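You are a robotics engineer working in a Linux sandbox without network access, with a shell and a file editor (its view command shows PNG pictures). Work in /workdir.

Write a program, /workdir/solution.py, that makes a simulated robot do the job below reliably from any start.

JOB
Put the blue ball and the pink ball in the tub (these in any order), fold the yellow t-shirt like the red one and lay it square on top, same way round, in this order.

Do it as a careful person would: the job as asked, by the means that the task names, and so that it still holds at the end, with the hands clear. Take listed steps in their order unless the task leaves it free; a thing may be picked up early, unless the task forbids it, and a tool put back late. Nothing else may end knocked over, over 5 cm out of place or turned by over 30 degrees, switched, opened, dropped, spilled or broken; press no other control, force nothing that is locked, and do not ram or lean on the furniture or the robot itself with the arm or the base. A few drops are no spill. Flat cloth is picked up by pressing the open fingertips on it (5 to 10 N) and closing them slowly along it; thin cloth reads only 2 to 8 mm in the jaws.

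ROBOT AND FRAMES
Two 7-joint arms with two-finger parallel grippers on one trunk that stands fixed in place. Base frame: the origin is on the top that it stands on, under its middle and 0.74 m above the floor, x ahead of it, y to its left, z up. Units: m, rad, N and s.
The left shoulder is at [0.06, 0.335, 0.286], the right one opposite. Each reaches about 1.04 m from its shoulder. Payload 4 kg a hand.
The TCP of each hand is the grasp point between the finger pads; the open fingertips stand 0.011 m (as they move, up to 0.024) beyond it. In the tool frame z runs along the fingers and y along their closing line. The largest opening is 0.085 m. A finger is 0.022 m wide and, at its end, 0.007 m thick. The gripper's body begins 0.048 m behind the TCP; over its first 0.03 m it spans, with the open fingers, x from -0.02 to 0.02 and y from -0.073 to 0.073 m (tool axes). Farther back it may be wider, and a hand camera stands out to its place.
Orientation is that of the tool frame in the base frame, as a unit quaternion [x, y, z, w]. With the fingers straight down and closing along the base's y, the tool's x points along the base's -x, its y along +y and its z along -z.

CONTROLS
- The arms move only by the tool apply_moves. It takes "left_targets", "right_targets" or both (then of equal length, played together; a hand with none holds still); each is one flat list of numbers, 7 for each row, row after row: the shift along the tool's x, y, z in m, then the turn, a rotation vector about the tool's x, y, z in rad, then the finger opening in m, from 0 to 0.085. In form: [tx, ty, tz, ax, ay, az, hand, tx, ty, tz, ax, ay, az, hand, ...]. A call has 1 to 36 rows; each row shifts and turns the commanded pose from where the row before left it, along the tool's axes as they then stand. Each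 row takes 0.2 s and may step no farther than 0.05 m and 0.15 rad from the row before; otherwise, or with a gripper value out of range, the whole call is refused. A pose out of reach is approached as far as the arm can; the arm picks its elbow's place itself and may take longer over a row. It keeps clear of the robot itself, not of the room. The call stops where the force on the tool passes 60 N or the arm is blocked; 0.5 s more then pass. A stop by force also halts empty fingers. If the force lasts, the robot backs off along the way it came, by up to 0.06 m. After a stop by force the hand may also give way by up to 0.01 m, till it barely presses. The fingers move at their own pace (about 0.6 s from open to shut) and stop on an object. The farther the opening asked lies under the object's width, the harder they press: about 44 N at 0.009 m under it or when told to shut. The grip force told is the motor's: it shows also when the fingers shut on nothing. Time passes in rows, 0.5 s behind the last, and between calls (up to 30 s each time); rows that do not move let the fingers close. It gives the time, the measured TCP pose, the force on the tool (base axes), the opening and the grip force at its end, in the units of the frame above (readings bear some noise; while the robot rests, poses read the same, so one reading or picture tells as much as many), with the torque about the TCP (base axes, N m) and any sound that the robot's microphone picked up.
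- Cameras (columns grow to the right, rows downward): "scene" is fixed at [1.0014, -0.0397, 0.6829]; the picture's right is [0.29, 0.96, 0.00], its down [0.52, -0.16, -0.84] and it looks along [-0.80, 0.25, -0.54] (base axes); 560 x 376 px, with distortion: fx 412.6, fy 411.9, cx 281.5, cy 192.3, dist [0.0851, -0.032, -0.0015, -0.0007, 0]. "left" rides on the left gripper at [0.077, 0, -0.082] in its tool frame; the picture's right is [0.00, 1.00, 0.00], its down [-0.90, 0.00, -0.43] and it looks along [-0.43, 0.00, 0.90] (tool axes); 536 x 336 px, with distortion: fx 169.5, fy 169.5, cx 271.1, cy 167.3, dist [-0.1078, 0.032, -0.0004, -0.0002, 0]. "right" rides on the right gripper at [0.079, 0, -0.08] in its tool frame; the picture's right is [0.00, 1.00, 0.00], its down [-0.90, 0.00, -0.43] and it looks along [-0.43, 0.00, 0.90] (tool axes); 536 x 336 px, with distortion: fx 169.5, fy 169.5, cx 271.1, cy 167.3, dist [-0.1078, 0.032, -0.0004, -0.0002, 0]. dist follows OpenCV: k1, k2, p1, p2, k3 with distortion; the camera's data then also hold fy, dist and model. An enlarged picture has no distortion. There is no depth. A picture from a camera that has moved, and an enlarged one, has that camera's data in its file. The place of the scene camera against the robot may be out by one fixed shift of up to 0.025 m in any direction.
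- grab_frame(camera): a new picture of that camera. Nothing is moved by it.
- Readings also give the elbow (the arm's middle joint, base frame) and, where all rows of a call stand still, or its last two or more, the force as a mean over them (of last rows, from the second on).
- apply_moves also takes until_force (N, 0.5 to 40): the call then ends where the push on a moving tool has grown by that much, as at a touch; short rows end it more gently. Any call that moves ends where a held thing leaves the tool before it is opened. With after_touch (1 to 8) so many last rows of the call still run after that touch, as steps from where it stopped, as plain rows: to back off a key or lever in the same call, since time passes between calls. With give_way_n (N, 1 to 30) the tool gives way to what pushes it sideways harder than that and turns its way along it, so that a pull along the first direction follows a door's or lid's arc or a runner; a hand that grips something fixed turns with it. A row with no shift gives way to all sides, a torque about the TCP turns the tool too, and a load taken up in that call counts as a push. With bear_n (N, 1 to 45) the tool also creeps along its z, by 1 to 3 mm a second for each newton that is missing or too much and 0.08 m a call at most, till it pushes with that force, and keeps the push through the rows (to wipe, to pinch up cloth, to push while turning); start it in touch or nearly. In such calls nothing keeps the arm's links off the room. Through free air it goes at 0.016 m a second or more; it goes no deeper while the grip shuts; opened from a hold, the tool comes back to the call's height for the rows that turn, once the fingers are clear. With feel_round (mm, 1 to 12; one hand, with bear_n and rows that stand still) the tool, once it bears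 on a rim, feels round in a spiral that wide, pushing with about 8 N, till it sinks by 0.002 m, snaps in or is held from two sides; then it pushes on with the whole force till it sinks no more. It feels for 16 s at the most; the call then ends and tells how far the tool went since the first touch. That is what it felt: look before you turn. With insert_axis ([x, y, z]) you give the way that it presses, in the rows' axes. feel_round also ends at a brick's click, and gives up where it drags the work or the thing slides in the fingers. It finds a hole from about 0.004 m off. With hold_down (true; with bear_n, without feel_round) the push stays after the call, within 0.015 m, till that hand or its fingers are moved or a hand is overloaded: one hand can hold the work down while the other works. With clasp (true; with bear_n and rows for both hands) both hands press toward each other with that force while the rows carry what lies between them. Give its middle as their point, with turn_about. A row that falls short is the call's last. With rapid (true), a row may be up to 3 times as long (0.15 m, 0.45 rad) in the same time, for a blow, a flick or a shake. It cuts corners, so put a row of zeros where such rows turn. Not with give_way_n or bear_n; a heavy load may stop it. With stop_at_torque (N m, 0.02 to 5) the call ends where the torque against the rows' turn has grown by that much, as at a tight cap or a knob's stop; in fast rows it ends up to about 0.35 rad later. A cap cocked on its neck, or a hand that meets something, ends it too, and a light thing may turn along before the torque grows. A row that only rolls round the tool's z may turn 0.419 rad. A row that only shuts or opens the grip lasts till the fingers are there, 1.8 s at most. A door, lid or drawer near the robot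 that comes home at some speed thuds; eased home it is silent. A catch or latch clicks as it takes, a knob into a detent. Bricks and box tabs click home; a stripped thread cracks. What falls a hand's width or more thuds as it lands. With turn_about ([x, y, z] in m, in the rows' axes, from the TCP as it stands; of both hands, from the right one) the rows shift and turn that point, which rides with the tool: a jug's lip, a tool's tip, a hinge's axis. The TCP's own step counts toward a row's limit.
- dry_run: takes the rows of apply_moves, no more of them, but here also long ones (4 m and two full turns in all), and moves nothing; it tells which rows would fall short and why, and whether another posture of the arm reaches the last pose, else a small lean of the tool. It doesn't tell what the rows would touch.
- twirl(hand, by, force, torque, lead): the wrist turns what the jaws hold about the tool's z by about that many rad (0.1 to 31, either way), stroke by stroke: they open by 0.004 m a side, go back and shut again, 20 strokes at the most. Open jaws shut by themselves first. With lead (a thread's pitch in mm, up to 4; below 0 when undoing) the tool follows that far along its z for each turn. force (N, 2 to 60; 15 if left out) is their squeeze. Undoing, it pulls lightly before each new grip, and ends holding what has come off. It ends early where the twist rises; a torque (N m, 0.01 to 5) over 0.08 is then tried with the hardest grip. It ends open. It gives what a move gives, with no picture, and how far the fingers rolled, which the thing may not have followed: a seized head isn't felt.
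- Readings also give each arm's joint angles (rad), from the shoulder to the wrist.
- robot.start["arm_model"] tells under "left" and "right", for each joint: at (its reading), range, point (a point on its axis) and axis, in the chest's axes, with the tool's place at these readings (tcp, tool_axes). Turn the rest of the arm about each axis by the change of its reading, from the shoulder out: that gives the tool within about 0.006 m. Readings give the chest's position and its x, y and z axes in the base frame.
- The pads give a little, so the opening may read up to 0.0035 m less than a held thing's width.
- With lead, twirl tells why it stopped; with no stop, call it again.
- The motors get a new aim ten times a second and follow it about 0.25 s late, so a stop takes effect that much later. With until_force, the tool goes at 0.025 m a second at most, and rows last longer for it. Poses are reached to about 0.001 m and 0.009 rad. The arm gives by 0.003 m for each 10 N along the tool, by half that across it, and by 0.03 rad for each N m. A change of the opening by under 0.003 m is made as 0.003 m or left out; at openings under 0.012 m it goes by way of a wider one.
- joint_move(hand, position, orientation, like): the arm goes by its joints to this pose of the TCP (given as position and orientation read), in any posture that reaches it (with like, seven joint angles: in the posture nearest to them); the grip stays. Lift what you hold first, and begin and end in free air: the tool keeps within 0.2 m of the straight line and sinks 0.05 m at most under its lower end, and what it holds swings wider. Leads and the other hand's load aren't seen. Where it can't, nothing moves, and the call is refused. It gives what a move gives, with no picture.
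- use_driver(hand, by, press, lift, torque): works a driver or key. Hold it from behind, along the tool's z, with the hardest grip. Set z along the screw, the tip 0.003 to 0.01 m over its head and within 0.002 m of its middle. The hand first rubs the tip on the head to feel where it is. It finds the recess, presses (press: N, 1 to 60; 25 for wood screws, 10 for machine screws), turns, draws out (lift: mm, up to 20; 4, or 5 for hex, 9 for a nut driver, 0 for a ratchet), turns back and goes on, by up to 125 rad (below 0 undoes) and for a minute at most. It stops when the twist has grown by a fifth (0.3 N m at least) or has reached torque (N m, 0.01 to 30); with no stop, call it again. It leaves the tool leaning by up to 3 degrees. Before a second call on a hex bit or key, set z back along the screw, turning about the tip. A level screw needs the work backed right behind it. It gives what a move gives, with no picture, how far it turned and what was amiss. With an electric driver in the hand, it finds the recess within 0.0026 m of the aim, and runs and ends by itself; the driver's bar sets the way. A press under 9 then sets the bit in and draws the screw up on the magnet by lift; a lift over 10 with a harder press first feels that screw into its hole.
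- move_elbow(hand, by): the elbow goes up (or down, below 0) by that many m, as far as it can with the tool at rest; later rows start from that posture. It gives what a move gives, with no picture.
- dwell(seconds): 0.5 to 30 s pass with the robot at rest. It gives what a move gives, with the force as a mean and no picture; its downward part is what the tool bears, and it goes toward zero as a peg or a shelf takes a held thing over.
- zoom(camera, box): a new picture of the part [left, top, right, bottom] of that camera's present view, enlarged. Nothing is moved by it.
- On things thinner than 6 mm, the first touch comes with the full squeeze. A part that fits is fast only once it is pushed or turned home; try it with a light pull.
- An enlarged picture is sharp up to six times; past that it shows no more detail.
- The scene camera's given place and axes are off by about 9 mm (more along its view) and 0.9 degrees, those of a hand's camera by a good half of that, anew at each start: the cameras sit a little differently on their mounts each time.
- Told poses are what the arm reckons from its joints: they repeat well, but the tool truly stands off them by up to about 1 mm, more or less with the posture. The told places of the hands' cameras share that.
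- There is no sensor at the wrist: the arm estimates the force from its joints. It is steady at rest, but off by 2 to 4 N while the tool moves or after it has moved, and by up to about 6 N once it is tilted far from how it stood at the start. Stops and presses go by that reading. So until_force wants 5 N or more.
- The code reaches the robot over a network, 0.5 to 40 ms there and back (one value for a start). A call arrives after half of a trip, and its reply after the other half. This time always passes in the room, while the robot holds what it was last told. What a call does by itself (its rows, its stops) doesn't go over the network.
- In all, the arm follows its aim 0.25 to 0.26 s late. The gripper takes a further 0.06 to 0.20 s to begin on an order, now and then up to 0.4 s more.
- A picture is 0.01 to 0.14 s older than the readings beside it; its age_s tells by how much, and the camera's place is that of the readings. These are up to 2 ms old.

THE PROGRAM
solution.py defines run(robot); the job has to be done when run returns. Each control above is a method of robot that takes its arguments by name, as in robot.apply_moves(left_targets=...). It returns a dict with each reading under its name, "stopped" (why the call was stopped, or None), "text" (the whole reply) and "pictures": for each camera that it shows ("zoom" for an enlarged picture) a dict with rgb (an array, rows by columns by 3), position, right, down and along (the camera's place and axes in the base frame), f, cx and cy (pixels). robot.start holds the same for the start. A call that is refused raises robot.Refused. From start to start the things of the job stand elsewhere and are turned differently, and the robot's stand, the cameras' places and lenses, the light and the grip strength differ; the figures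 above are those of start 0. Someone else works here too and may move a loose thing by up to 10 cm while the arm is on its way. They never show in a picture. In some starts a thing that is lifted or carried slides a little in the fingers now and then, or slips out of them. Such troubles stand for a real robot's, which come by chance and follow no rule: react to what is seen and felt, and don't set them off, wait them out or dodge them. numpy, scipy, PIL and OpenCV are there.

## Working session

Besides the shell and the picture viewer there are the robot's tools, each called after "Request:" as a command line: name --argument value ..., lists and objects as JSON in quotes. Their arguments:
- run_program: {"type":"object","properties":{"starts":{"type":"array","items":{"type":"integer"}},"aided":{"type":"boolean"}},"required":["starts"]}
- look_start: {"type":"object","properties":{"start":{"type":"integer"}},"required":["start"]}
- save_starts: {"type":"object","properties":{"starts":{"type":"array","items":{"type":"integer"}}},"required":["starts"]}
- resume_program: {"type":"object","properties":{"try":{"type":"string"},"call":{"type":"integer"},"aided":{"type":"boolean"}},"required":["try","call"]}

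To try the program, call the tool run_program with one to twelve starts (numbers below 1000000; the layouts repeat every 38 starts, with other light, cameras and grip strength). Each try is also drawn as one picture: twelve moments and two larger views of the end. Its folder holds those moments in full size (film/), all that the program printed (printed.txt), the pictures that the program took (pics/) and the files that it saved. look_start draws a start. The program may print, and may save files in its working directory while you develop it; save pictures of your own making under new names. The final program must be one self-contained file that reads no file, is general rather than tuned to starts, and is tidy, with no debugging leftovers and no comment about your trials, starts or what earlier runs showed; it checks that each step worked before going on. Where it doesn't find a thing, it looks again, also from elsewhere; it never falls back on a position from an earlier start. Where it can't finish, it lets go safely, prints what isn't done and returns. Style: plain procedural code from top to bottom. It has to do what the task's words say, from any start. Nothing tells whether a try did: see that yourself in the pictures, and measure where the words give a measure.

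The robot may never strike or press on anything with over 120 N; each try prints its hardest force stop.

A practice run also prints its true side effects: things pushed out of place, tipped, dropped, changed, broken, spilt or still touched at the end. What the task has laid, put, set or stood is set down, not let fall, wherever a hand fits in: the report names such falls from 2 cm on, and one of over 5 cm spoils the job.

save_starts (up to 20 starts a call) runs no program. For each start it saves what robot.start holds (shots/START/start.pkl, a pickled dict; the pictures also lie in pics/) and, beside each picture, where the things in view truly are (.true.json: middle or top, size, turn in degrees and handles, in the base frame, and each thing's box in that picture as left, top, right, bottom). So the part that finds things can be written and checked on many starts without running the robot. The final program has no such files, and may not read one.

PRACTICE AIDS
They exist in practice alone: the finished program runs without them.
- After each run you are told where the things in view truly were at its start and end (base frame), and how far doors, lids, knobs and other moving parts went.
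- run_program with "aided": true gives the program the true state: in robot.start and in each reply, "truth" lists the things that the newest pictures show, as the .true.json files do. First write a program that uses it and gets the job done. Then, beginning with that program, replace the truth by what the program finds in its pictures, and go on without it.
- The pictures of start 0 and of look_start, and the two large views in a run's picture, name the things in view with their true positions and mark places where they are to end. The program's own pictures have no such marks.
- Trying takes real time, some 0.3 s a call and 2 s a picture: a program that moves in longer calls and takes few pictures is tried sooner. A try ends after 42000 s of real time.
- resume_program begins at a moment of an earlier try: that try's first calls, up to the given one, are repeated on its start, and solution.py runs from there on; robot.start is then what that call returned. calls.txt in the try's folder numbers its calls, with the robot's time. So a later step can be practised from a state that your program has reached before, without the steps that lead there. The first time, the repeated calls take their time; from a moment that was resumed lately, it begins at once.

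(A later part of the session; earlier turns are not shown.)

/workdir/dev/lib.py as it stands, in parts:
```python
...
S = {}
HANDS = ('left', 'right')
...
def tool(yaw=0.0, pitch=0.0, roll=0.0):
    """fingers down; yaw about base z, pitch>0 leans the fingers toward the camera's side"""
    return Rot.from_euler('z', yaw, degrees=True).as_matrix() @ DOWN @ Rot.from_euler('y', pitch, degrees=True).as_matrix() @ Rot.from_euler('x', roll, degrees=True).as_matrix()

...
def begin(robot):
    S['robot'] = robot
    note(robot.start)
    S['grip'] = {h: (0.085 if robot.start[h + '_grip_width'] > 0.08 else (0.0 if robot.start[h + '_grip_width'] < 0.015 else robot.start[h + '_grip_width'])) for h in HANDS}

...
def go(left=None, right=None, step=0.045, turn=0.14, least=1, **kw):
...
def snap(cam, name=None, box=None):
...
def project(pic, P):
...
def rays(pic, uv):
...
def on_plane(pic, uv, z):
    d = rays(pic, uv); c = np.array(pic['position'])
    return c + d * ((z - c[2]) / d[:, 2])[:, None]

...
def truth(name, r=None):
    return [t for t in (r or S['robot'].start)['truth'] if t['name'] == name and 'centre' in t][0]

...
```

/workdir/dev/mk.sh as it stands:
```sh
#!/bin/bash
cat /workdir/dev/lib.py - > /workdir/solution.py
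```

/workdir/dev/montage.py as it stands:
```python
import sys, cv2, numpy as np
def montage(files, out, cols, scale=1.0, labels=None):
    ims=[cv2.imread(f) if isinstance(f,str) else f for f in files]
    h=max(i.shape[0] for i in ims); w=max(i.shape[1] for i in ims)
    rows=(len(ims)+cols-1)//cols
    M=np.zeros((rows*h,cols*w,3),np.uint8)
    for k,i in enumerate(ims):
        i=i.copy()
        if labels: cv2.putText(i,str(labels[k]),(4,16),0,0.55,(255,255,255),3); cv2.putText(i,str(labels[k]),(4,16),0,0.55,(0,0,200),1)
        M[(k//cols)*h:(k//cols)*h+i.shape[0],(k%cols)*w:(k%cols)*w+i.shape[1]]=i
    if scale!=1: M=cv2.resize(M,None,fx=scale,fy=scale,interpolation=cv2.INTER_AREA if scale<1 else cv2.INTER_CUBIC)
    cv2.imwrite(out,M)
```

View /workdir/view/a.png

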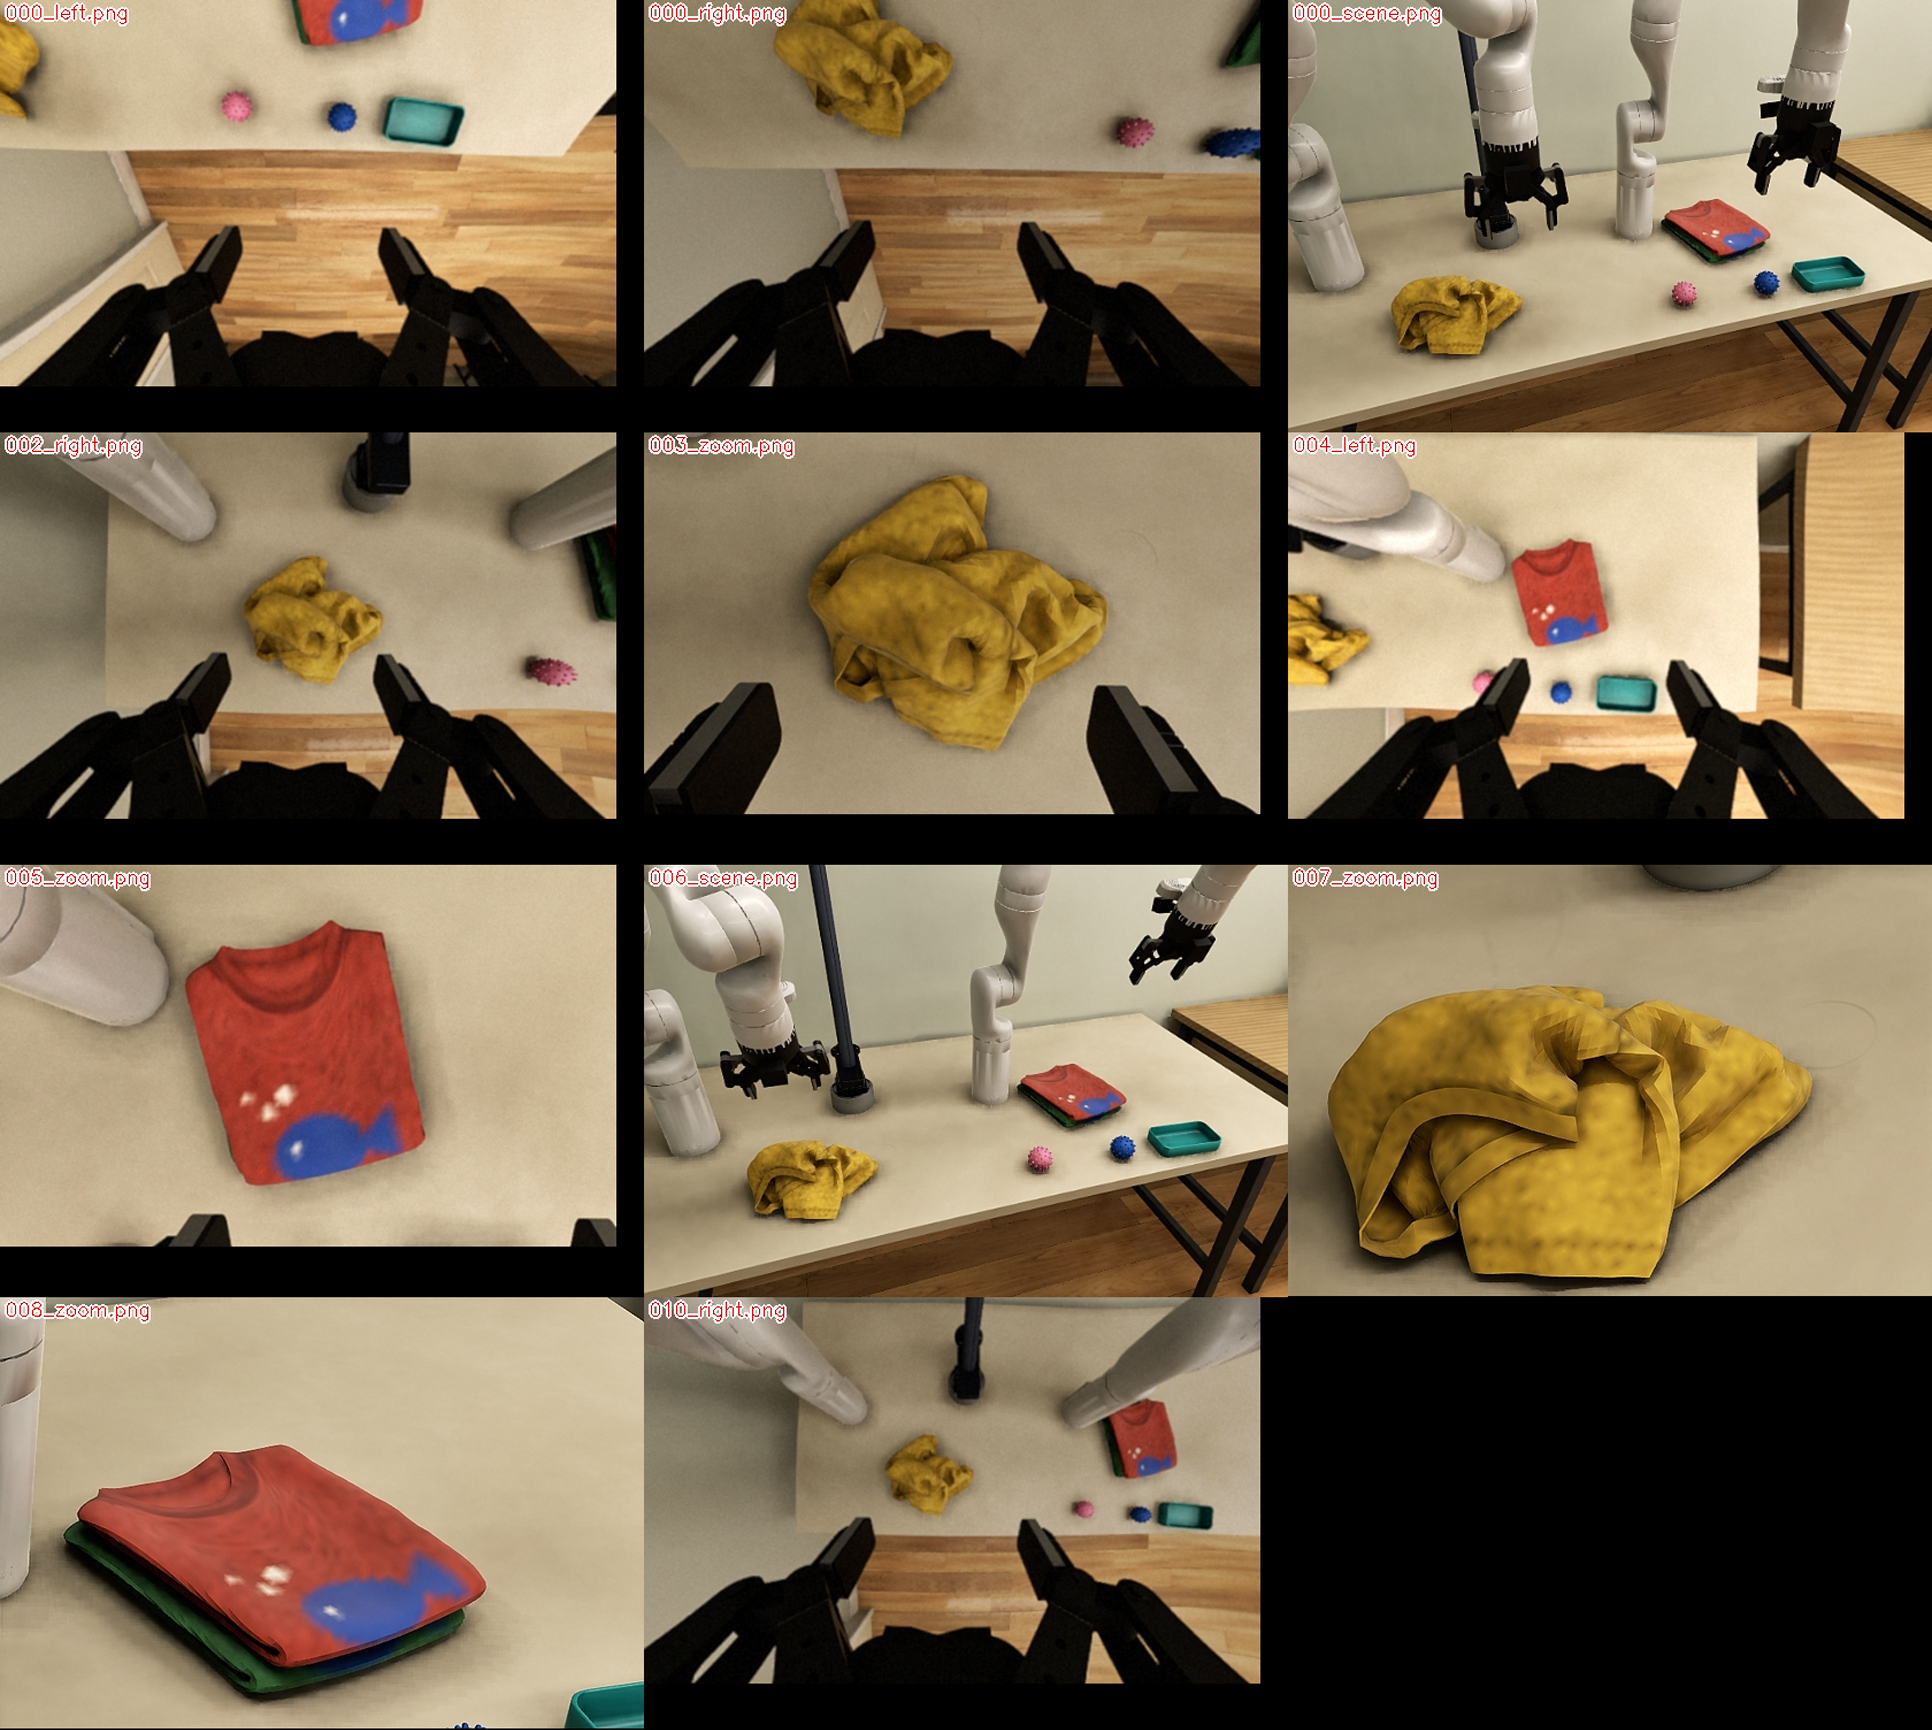

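```bash
cd /workdir; cat >> dev/lib.py <<'E'

def shirt(r=None):
    t = truth('yellow t-shirt', r or S['r'])
    print('SHIRT', t['centre'], t['own_corners'], 'neck', t['neck'], 'open', t['lies_open'], 'top', t['top_z'])
    return t
E
cat > dev/show.py <<'E'
import sys,glob,os; sys.path.insert(0,'/workdir/dev')
from montage import *
# show.py RUN [cols] [scale] [from] [to] [pattern]
a=sys.argv[1:]+[None]*6
d=sorted(glob.glob('/workdir/runs/*'))[-1] if a[0] in (None,'-') else glob.glob('/workdir/runs/%s_*'%a[0])[0]
fs=sorted(glob.glob(d+'/pics/*%s*.png'%(a[5] or '')),key=lambda f:int(os.path.basename(f).split('_')[0]))
lo=int(a[3] or 1); hi=int(a[4] or 9999)
fs=[f for f in fs if lo<=int(os.path.basename(f).split('_')[0])<=hi]
montage(fs,'/workdir/view/a.png',int(a[1] or 3),float(a[2] or 1),[os.path.basename(f)[:-4] for f in fs]); print(d,len(fs))
E
dev/mk.sh <<'E'

def run(robot):
    begin(robot)
    p = np.array([0.352, -0.082, 0.0])
    go(right=(p + [0, 0, 0.1], tool(0), 0.04), left=(np.array([0.45, 0.35, 0.2]), tool(-70, -30), None))
    snap('right')
    go(right=(p + [0, 0, 0.035], None, None))
    r = go(right=(p + [0, 0, 0.0], None, None), step=0.005, until_force=6)
    print(r['text'])
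    snap('right')
    r = go(right=(None, None, 0.0), least=10, bear_n=7)
    print(r['text']); shirt()
    snap('right')
    for z in (0.1, 0.25, 0.42):
        go(right=([0.35, -0.1, z], None, None), step=0.03); shirt()
        snap('scene'); snap('left')
    go(right=([0.55, -0.1, 0.5], tool(0, -40), None), step=0.03); shirt()
    snap('scene'); snap('left')
E
```

```text
(no output)
```

Request:
run_program --starts '[0]' --aided true

```text
start 0: the program ran to its end; ended at 21 s after 19 calls; force stops 0; side effects: ld tee is still touched; picture: runs/004_start0/film.png
truly, at the start (base frame, m): blue ball middle [0.358, 0.517, 0.024], turned 163.0 degrees; tub top [0.361, 0.664, 0.004], turned 86.0 degrees; pink ball middle [0.341, 0.338, 0.024], turned 61.0 degrees; yellow t-shirt middle [0.253, -0.112, 0.029], its own corners (two of the hem, then the upper outer ends) [[0.327, -0.099, 0.002], [0.299, -0.085, 0.001], [0.194, -0.132, 0.001], [0.349, -0.065, 0.002]], the middle of its top edge [0.314, -0.146, 0.036], 23% lying open; tub middle [0.361, 0.664, 0.015], turned 86.0 degrees; folded red t-shirt middle [0.133, 0.515, 0.031], turned 104.0 degrees; folded green t-shirt middle [0.123, 0.502, 0.01], turned 101.0 degrees
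truly, at the end (base frame, m): blue ball middle [0.358, 0.517, 0.024], turned 163.0 degrees; tub top [0.361, 0.664, 0.004], turned 86.0 degrees; pink ball middle [0.341, 0.338, 0.024], turned 61.0 degrees; yellow t-shirt middle [0.559, -0.101, 0.217], its own corners (two of the hem, then the upper outer ends) [[0.624, -0.166, 0.165], [0.576, -0.154, 0.001], [0.582, -0.032, 0.026], [0.563, -0.099, 0.478]], the middle of its top edge [0.499, -0.093, 0.249], 14% lying open; tub middle [0.361, 0.664, 0.015], turned 86.0 degrees; folded red t-shirt middle [0.133, 0.515, 0.031], turned 104.0 degrees; folded green t-shirt middle [0.123, 0.502, 0.01], turned 101.0 degrees
 (right hand): the force on the tool changed by as much as was asked; the commanded pose now lies on the row's line, as far along as the tool got
snap right None 0.5
[t=13.7 real 77.3s] right [0.353, -0.0812, 0.0256] w=0.0044 F=[0.0, -2.0, 7.1] 
time: 13.7
left_position: [0.4502, 0.3501, 0.1997]
left_orientation: [0.553, 0.792, -0.148, 0.213]
left_wrist_force: [-0.5, 1.8, -0.2]
left_mean force: [-0.49, 1.75, -0.18]
left_wrist_torque: [-0.37, -0.19, 0.11]
left_grip_width: 0.0852
left_grip_force: 0.1
left_joint angles: [-0.26, 0.351, 0.258, 1.976, -0.716, 1.047, -0.977]
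left_elbow: [0.2001, 0.3731, 0.6801]
right_position: [0.353, -0.0812, 0.0256]
right_orientation: [0.0, 1.0, 0.001, 0.002]
right_wrist_force: [0.0, -2.0, 7.1]
right_mean force: [-0.14, -0.97, 7.18]
right_wrist_torque: [-0.12, -0.09, 0.3]
right_grip_width: 0.0044
right_grip_force: 12.7
right_joint angles: [0.688, 0.648, -0.017, 2.07, 0.028, 0.421, 2.414]
right_elbow: [0.259, -0.1728, 0.6209]
right joints allow a turn about the tool's z of: [6.283, -1.745]
chest position: [0.0, -0.0001, 0.286]
chest axes: [[1.0, 0.0, 0.0001], [0.0, 1.0, 0.0], [-0.0001, 0.0, 1.0]]
SHIRT [0.255, -0.111, 0.028] [[0.327, -0.098, 0.002], [0.299, -0.084, 0.001], [0.194, -0.132, 0.001], [0.349, -0.08, 0.002]] neck [0.316, -0.15, 0.029] open 0.22 top 0.094
snap right None 0.6
[t=14.8 real 9.6s] right [0.3496, -0.1004, 0.0972] w=0.0044 F=[-0.8, 0.3, -0.7] 
SHIRT [0.252, -0.114, 0.032] [[0.328, -0.099, 0.002], [0.299, -0.084, 0.001], [0.194, -0.132, 0.001], [0.346, -0.099, 0.073]] neck [0.311, -0.156, 0.042] open 0.22 top 0.099
snap scene None 0.5
snap left None 0.6
[t=16.7 real 15.7s] right [0.3502, -0.0996, 0.2506] w=0.0044 F=[0.8, -0.1, -0.3] 
SHIRT [0.261, -0.112, 0.062] [[0.329, -0.099, 0.002], [0.3, -0.084, 0.001], [0.194, -0.132, 0.001], [0.347, -0.098, 0.227]] neck [0.325, -0.147, 0.052] open 0.21 top 0.249
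snap scene None 0.5
snap left None 0.6
[t=18.6 real 13.7s] right [0.35, -0.1, 0.4204] w=0.0044 F=[-0.3, 0.9, -1.3] 
SHIRT [0.319, -0.105, 0.156] [[0.416, -0.097, 0.094], [0.38, -0.076, 0.002], [0.251, -0.126, 0.001], [0.346, -0.098, 0.397]] neck [0.341, -0.17, 0.204] open 0.14 top 0.416
snap scene None 0.5
snap left None 0.4
[t=20.7 real 14.4s] right [0.5507, -0.1001, 0.4992] w=0.0044 F=[0.1, -0.2, -0.7] 
SHIRT [0.558, -0.101, 0.217] [[0.627, -0.166, 0.166], [0.572, -0.153, 0.0], [0.577, -0.03, 0.026], [0.563, -0.099, 0.478]] neck [0.497, -0.091, 0.25] open 0.15 top 0.492
snap scene None 0.6
snap left None 0.5
```

```bash
cd /workdir; grep '^\[t' runs/004_start0/printed.txt; cat runs/004_start0/calls.txt | head -8; python3 dev/show.py - 3 1.1
```

```text
[t=2.5 real 1.6s] left [0.4502, 0.3501, 0.1998] w=0.0852 F=[-0.4, 1.8, -0.4] right [0.3521, -0.0822, 0.0997] w=0.04 F=[-0.6, 0.8, 1.4] 
[t=3.4 real 2.4s] right [0.3526, -0.0822, 0.0341] w=0.04 F=[0.6, 0.4, 1.8] 
[t=4.8 real 8.6s] right [0.3526, -0.0816, 0.0242] w=0.04 F=[1.4, 0.4, 1.4] stopped in row 4 (right hand): the force on the tool changed by as much as was asked; the commanded pose now lies on the row's line, as far along as the tool got
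[t=13.7 real 77.3s] right [0.353, -0.0812, 0.0256] w=0.0044 F=[0.0, -2.0, 7.1] 
[t=14.8 real 9.6s] right [0.3496, -0.1004, 0.0972] w=0.0044 F=[-0.8, 0.3, -0.7] 
[t=16.7 real 15.7s] right [0.3502, -0.0996, 0.2506] w=0.0044 F=[0.8, -0.1, -0.3] 
[t=18.6 real 13.7s] right [0.35, -0.1, 0.4204] w=0.0044 F=[-0.3, 0.9, -1.3] 
[t=20.7 real 14.4s] right [0.5507, -0.1001, 0.4992] w=0.0044 F=[0.1, -0.2, -0.7] 
1 2.5 s apply_moves
2 2.5 s grab_frame
3 3.4 s apply_moves
4 4.8 s apply_moves
5 4.8 s grab_frame
6 13.7 s apply_moves
7 13.7 s grab_frame
8 14.8 s apply_moves
/workdir/runs/004_start0 11
```

View /workdir/view/a.png

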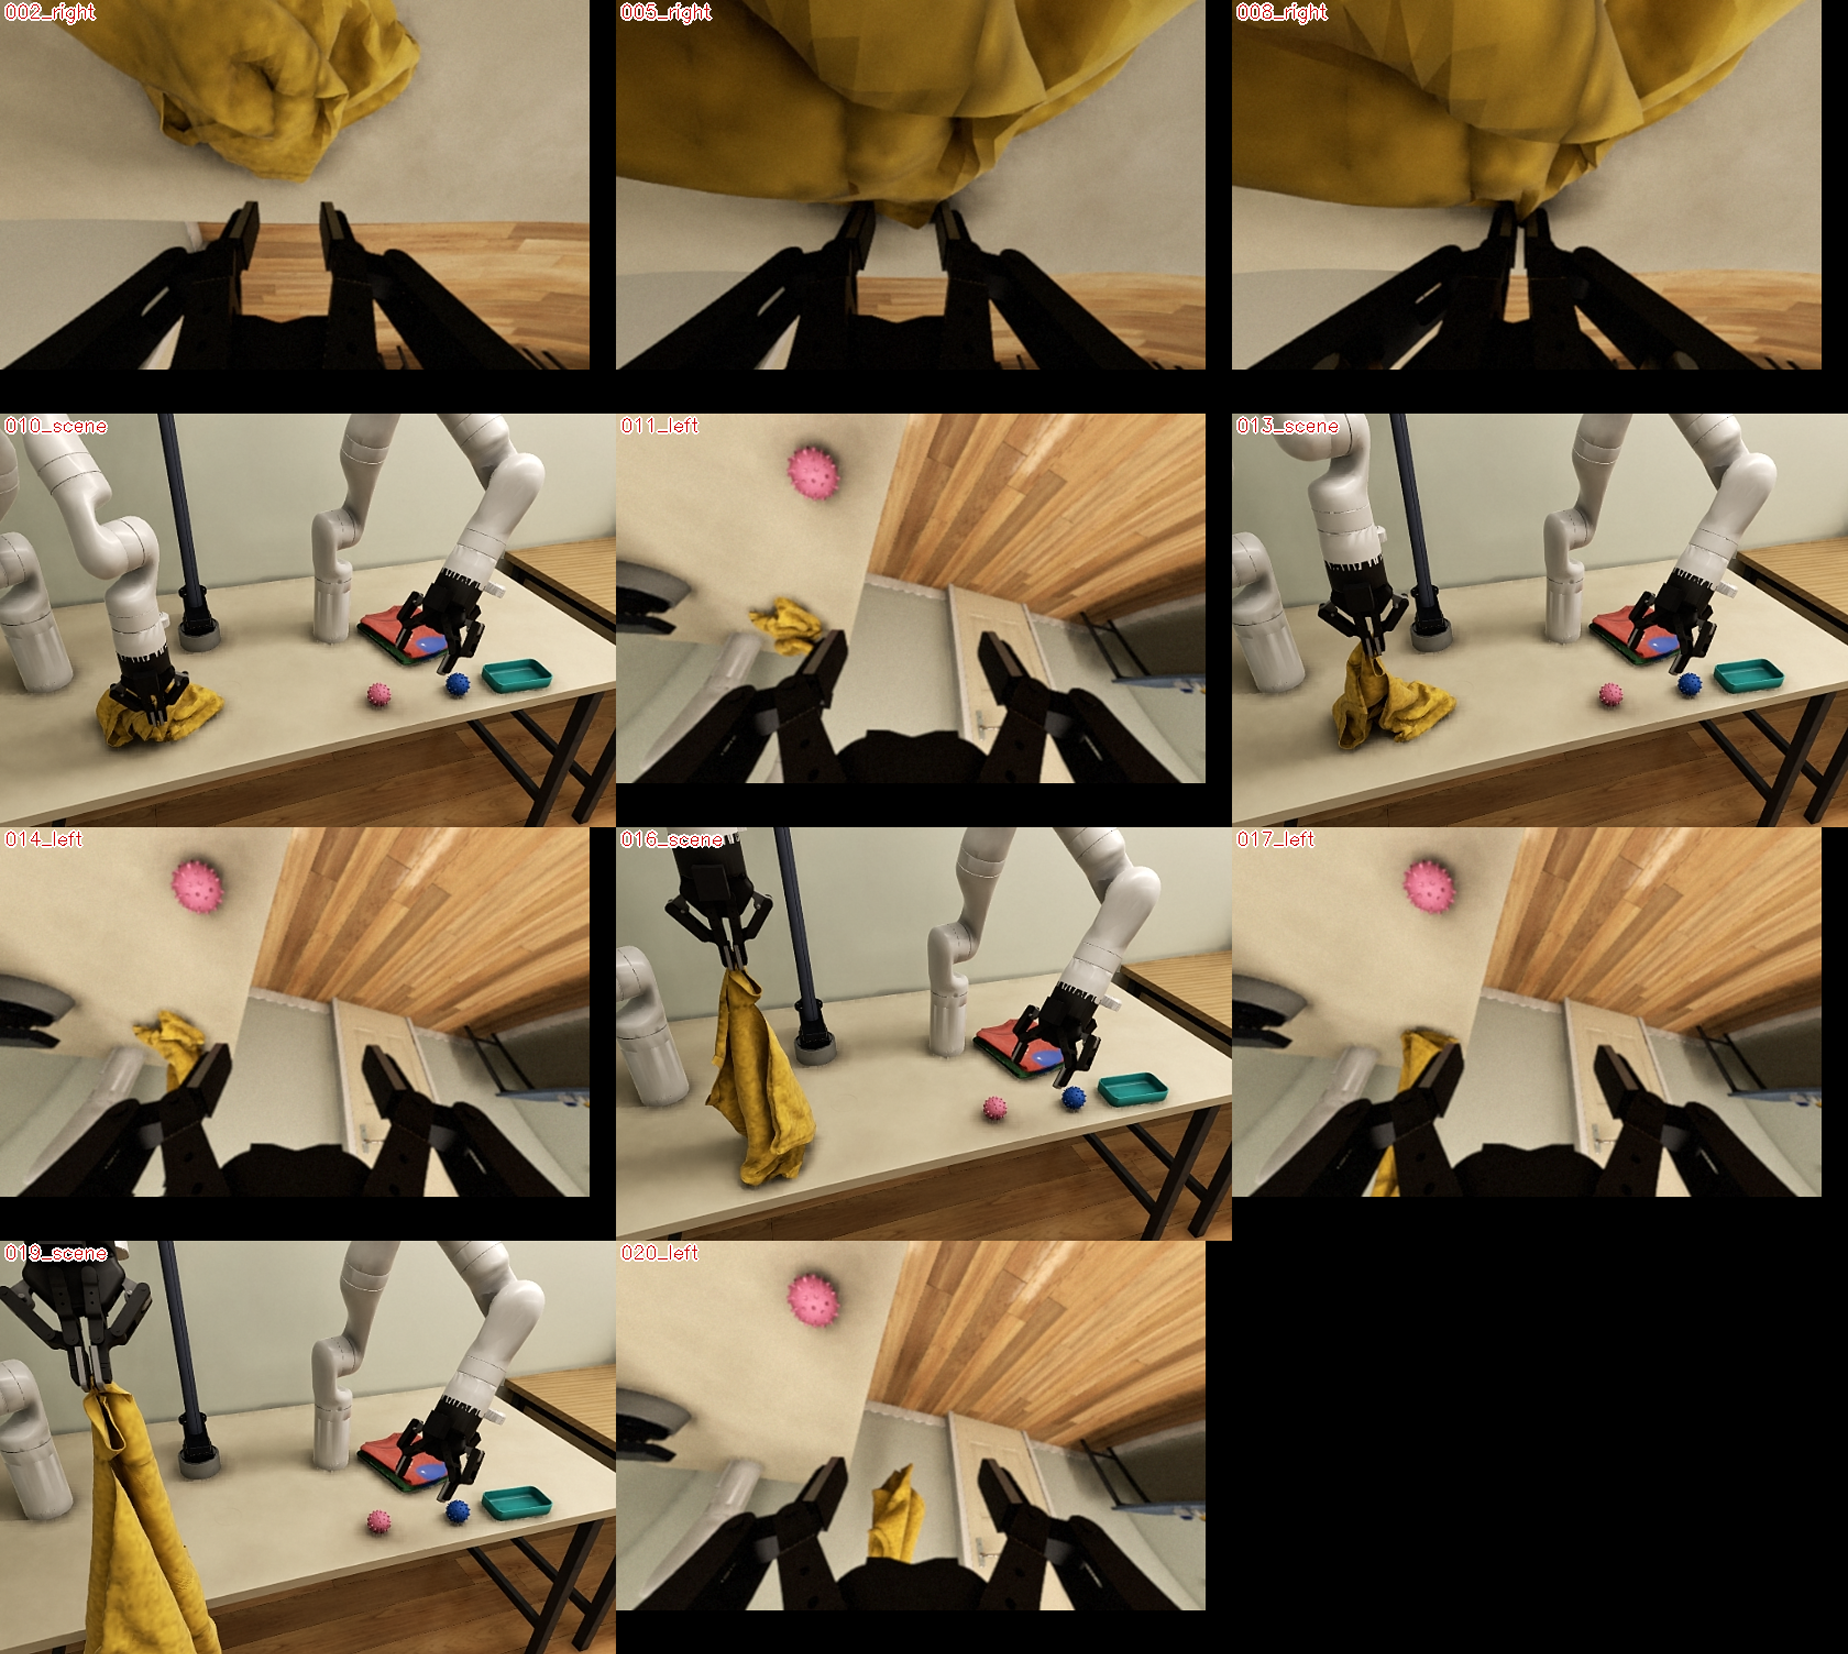

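```bash
cd /workdir; which gcc g++ cc clang; python3 -m pip list 2>/dev/null | head -40; cat > dev/top.py <<'E'
import sys; sys.path.insert(0,'/workdir/dev')
from lib import *
from montage import *
def topview(pic, x0,x1,y0,y1,res,z=0):
    xs=np.arange(x0,x1,res); ys=np.arange(y0,y1,res)
    X,Y=np.meshgrid(xs,ys,indexing='ij')
    uv=project(pic,np.stack([X,Y,np.full_like(X,z)],-1)).astype(np.float32)
    return cv2.remap(pic['rgb'],uv[...,0],uv[...,1],cv2.INTER_LINEAR)[...,::-1].copy()
def grid(im,x0,x1,y0,y1,res,d=0.1):
    o=im.copy()
    for x in np.arange(np.ceil(x0/d-1e-6)*d,x1,d):
        r=int(round((x-x0)/res)); cv2.line(o,(0,r),(im.shape[1],r),(255,0,0) if abs(x)>1e-6 else (0,0,255),1)
    for y in np.arange(np.ceil(y0/d-1e-6)*d,y1,d):
        r=int(round((y-y0)/res)); cv2.line(o,(r,0),(r,im.shape[0]),(255,0,0) if abs(y)>1e-6 else (0,0,255),1)
    return cv2.addWeighted(o,0.35,im,0.65,0)
E
python3 -c "
import sys; sys.path.insert(0,'dev')
from top import *
B=(-0.4,0.9,-1.0,1.1,0.0033)
ims=[];L=[0,2,7,10,11,16,19,24,28,30,32,37]
for i in L:
    d=pickle.load(open(f'shots/{i}/start.pkl','rb'))
    ims.append(grid(topview(d['pictures']['scene'],*B),*B))
montage(ims,'view/a.png',3,1,L)
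"
```

```text
which: no gcc in (/usr/local/sbin:/usr/local/bin:/usr/sbin:/usr/bin:/sbin:/bin)
which: no g++ in (/usr/local/sbin:/usr/local/bin:/usr/sbin:/usr/bin:/sbin:/bin)
which: no cc in (/usr/local/sbin:/usr/local/bin:/usr/sbin:/usr/bin:/sbin:/bin)
which: no clang in (/usr/local/sbin:/usr/local/bin:/usr/sbin:/usr/bin:/sbin:/bin)
```

View /workdir/view/a.png

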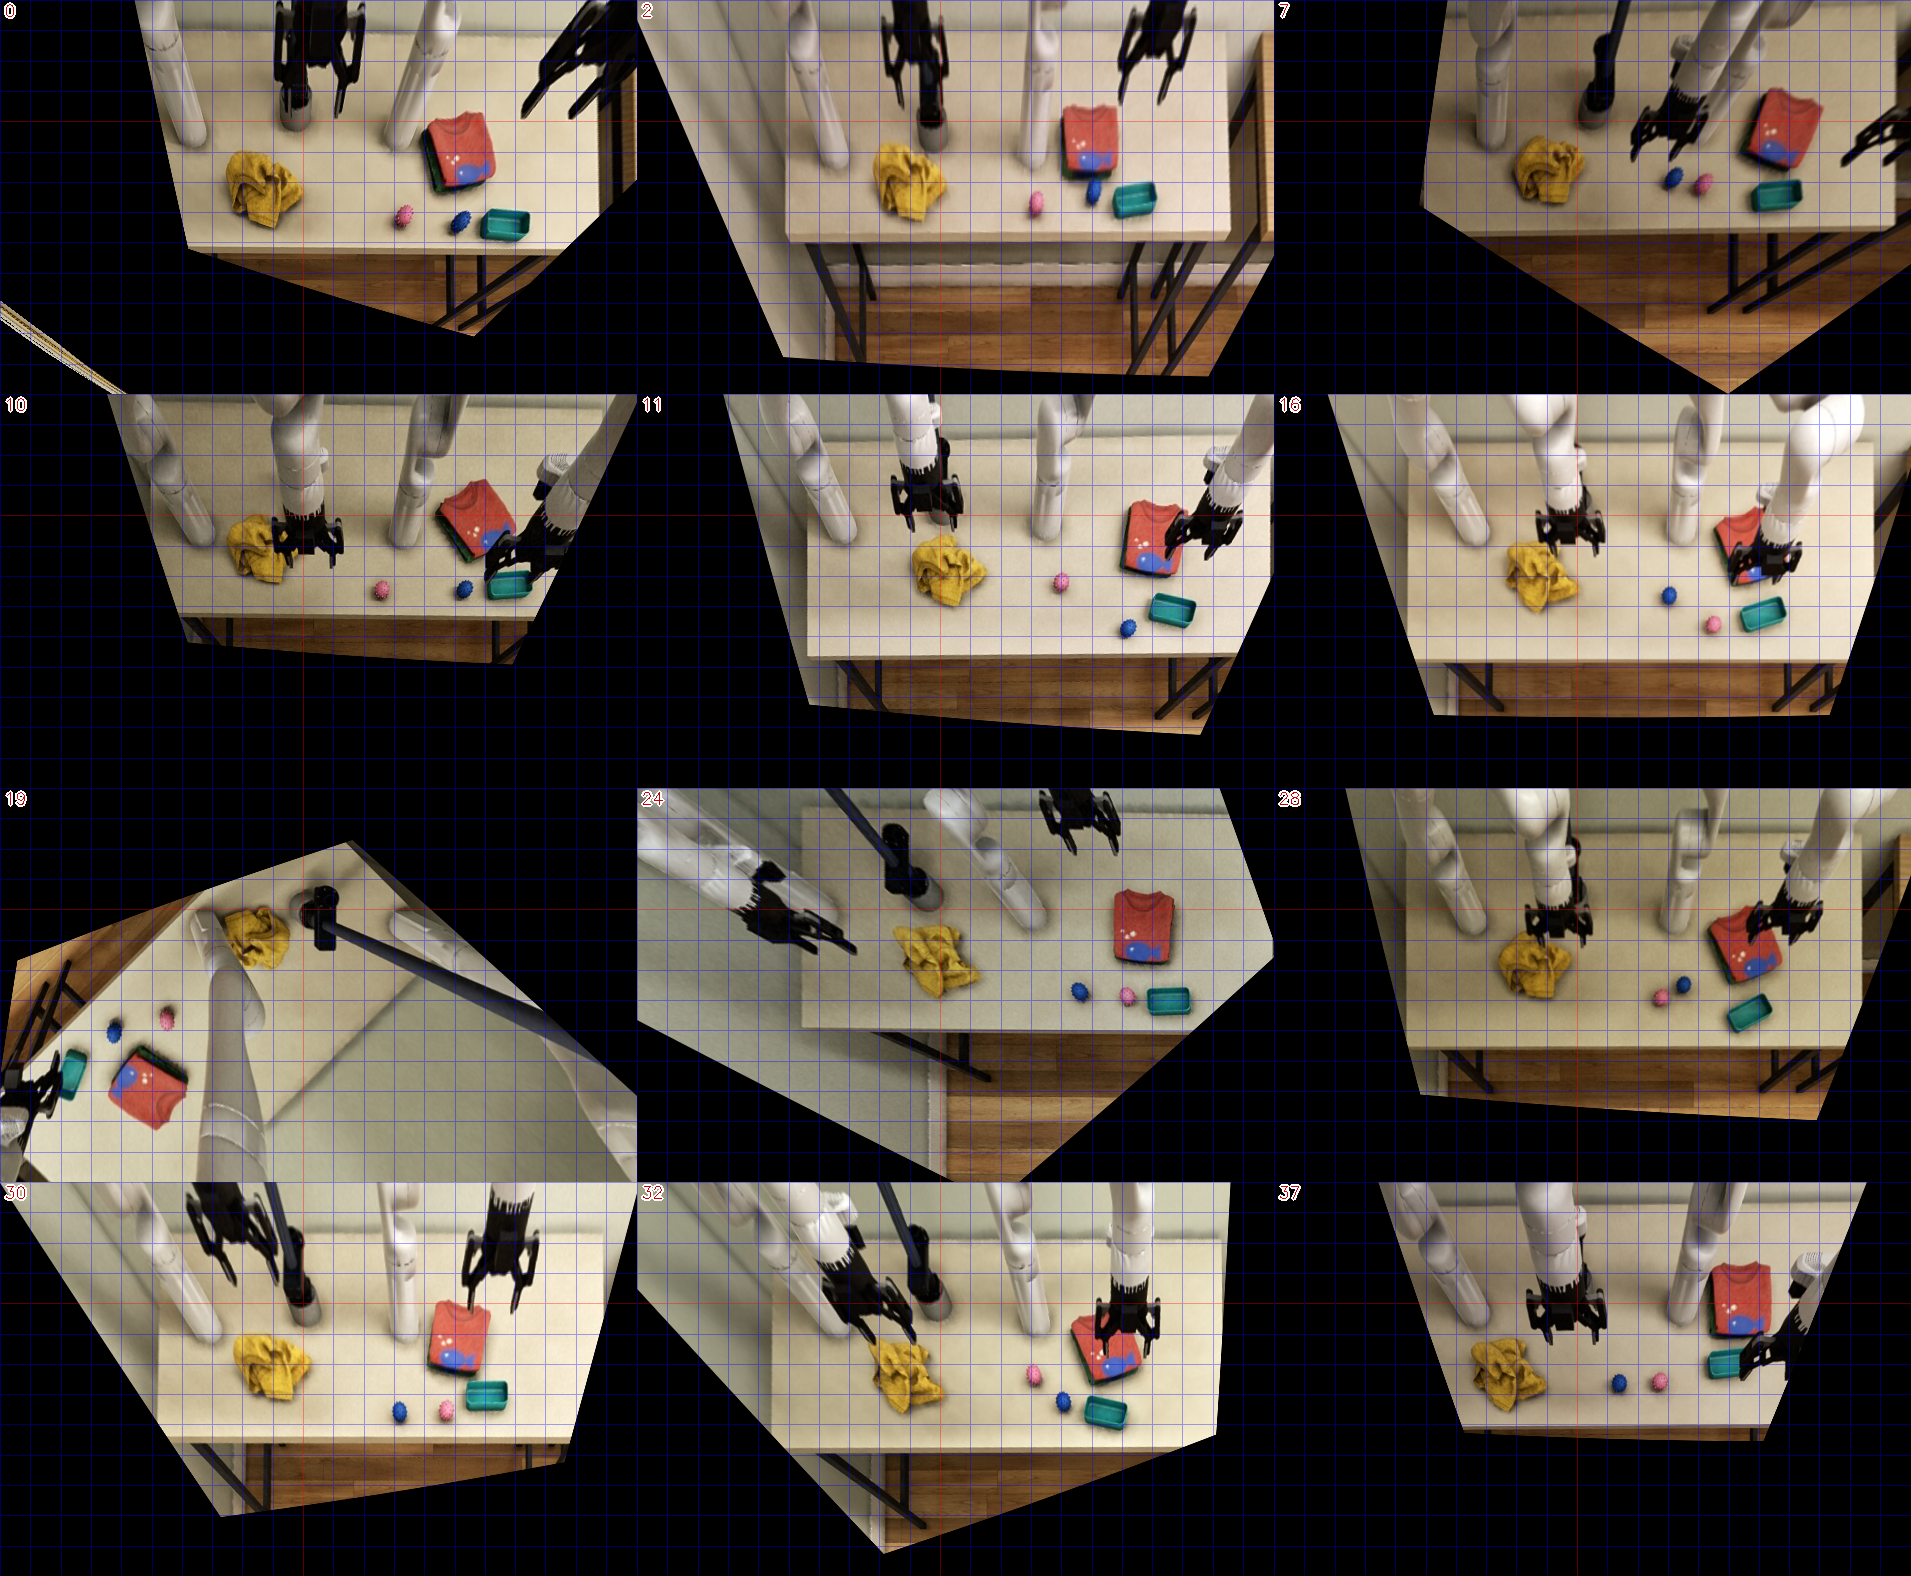

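```bash
cd /workdir; cat > dev/tri.py <<'E'
import sys; sys.path.insert(0,'/workdir/dev')
from top import *
import json
def loadpic(f):
    d=json.load(open(f[:-4]+'.json')); d={k:(np.array(v) if isinstance(v,list) else v) for k,v in d.items()}
    d['rgb']=cv2.imread(f)[...,::-1].copy(); return d
def tri(obs):
    A=np.zeros((3,3)); b=np.zeros(3)
    for p,uv in obs:
        d=rays(p,[uv])[0]; M=np.eye(3)-np.outer(d,d); A+=M; b+=M@p['position']
    P=np.linalg.solve(A,b); return P
E
python3 -c "
import sys; sys.path.insert(0,'dev')
from tri import *
a=loadpic('runs/003_start0/pics/003_zoom.png'); s=loadpic('runs/003_start0/pics/007_zoom.png')
print(tri([(a,(170,223)),(s,(67,330))]))
print(on_plane(a,[(170,223),(308,277),(215,240),(200,232),(325,245)],0.005))
B=(0.1,0.4,-0.26,0.06,0.0004)
cv2.imwrite('view/a.png',grid(topview(a,*B,z=0.01),*B,0.05))
p=loadpic('runs/003_start0/pics/010_right.png'); q=loadpic('runs/003_start0/pics/006_scene.png')
# pole axis
for uv in [(178,0),(185,80),(194,160)]:
    d=rays(q,[uv])[0]; print(q['position']+d*(0-q['position'][1])/d[1])
q=loadpic('shots/17/pics/000_scene.png')
for uv in [(97,0),(125,80),(152,160)]:
    d=rays(q,[uv])[0]; print(q['position']+d*(0-q['position'][1])/d[1])
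q=loadpic('shots/19/pics/000_scene.png')
for uv in [(0,140),(60,205),(120,265)]:
    d=rays(q,[uv])[0]; print(q['position']+d*(0-q['position'][1])/d[1])
q=loadpic('shots/3/pics/000_scene.png')
for uv in [(254,0),(249,50),(244,100)]:
    d=rays(q,[uv])[0]; print(q['position']+d*(0-q['position'][1])/d[1])
"
```

```text
[ 0.30616684 -0.21584512  0.01414975]
[[ 0.30720149 -0.20779156  0.005     ]
 [ 0.3593869  -0.07449435  0.005     ]
 [ 0.32362365 -0.16434286  0.005     ]
 [ 0.31589536 -0.17882815  0.005     ]
 [ 0.32846962 -0.05806945  0.005     ]]
[0.47700411 0.         0.60632011]
[0.40924312 0.         0.49582462]
[0.3647971 0.        0.3452753]
[-0.06110605  0.          0.53356379]
[-0.03453092  0.          0.40460186]
[-0.00417782  0.          0.24396353]
[-0.10428179  0.          0.53799548]
[-0.06528902  0.          0.38549853]
[0.00330248 0.         0.15335167]
[-0.05281744  0.          0.46592743]
[-0.02261783  0.          0.32702429]
[0.01207567 0.         0.16536725]
```

View /workdir/view/a.png

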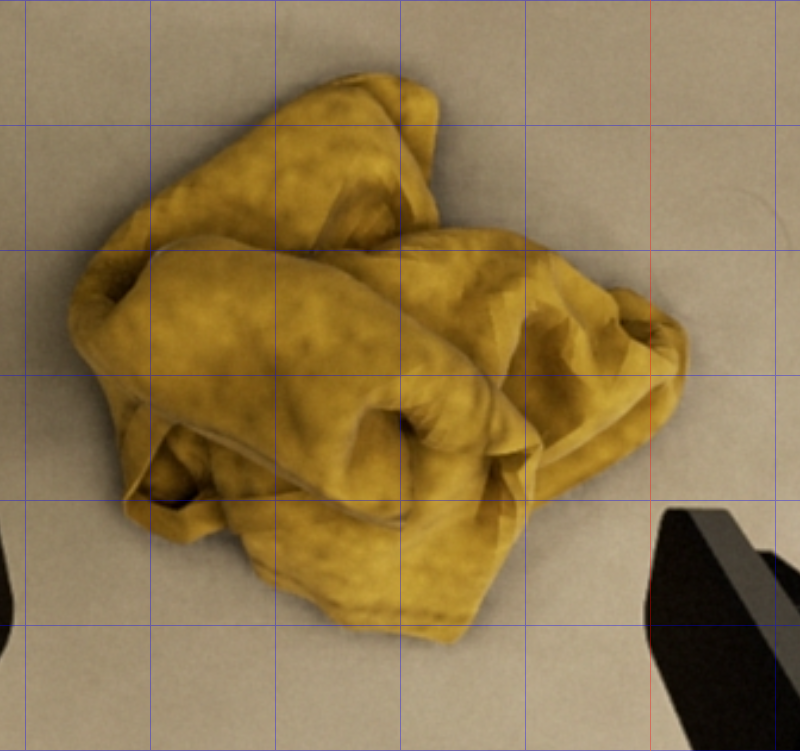

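```bash
cd /workdir; cat > dev/kin.py <<'E'
import sys; sys.path.insert(0,'/workdir/dev')
from lib import *
from scipy.optimize import least_squares
M=pickle.load(open('/workdir/shots/0/start.pkl','rb'))['arm_model']
def fk(h,q):
    m=M[h]; R=np.eye(3); t=np.array([0,0,0.286]); pts=[]
    for i in range(7):
        p=np.array(m['point'][i]); pts.append(R@p+t)
        Ri=Rot.from_rotvec(np.array(m['axis'][i])*(q[i]-m['at'][i])).as_matrix()
        t=t+R@(p-Ri@p); R=R@Ri
    return R@np.array(m['tcp'])+t, R@np.array(m['tool_axes']).T, np.array(pts)
def ik(h,p,R,q0=None):
    m=M[h]; rg=np.array(m['range'])
    q0=np.array(m['at']) if q0 is None else q0
    def f(q):
        P,Q,_=fk(h,q)
        return np.r_[P-p,0.3*Rot.from_matrix(Q.T@R).as_rotvec(),0.002*q[2]]
    s=least_squares(f,np.clip(q0,rg[:,0]+1e-3,rg[:,1]-1e-3),bounds=(rg[:,0],rg[:,1]))
    return s.x,np.linalg.norm(s.fun[:6])
if __name__=='__main__':
    for h in HANDS:
        print(h, np.round(fk(h,np.zeros(7))[2],3), np.round(fk(h,np.zeros(7))[0],3), np.round(fk(h,np.zeros(7))[1],2))
E
python3 dev/kin.py
cat >> dev/lib.py <<'E'

def ext(w):
    return 0.024 - 0.057 * (0.9947 - np.sqrt(1 - (w / 0.114 - 0.103) ** 2))

def heap():
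    t = truth('yellow t-shirt')
    ref = np.array([[0.327, -0.099], [0.299, -0.085], [0.194, -0.132], [0.349, -0.065], [0.314, -0.146]]) - [0.253, -0.112]
    P = (np.array(t['own_corners'] + [t['neck']]) - t['centre'])[:, :2]
    r = ((P[:, 0] + 1j * P[:, 1]) * (ref[:, 0] - 1j * ref[:, 1])).sum(); r /= abs(r)
    def f(x, y, z=0.0):
        v = (x - 0.253 + 1j * (y + 0.112)) * r
        return np.array([v.real + t['centre'][0], v.imag + t['centre'][1], z])
    return f, np.degrees(np.angle(r))

def Z(z):
    return np.array([0, 0, z])
E
dev/mk.sh <<'E'

def run(robot):
    begin(robot)
    f, a = heap()
    A = f(0.345, -0.078); C = f(0.305, -0.2)
    go(right=([0.3, -0.3, 0.25], tool(a - 90), 0.05), left=([0.38, 0.2, 0.25], tool(a - 180), 0.05))
    go(left=[(A + Z(0.12), None, None), (A + Z(0.05), None, None), (A + Z(ext(0.05)), None, None), (A + Z(0.0235), None, 0.0), (None, None, None)], least=[1, 1, 2, 5, 1])
    snap('left'); shirt()
    go(left=[(A + Z(0.1), None, None), (A + [0, 0.08, 0.15], tool(a - 90), None)], right=[(C + [0, -0.08, 0.2], None, None), (C + [0.0, -0.04, 0.2], None, None)])
    snap('right'); snap('scene'); shirt()
E
```

```text
left [[0.06  0.33  0.158]
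 [0.06  0.335 0.286]
 [0.06  0.342 0.496]
 [0.06  0.335 0.707]
 [0.06  0.329 0.915]
 [0.06  0.329 1.021]
 [0.06  0.329 1.189]] [0.06  0.329 1.331] [[-1.  0.  0.]
 [-0. -1. -0.]
 [ 0. -0.  1.]]
right [[ 0.06  -0.33   0.158]
 [ 0.06  -0.335  0.286]
 [ 0.06  -0.342  0.496]
 [ 0.06  -0.335  0.707]
 [ 0.06  -0.329  0.915]
 [ 0.06  -0.329  1.021]
 [ 0.06  -0.329  1.189]] [ 0.06  -0.329  1.331] [[-1.  0. -0.]
 [-0. -1.  0.]
 [-0.  0.  1.]]
```

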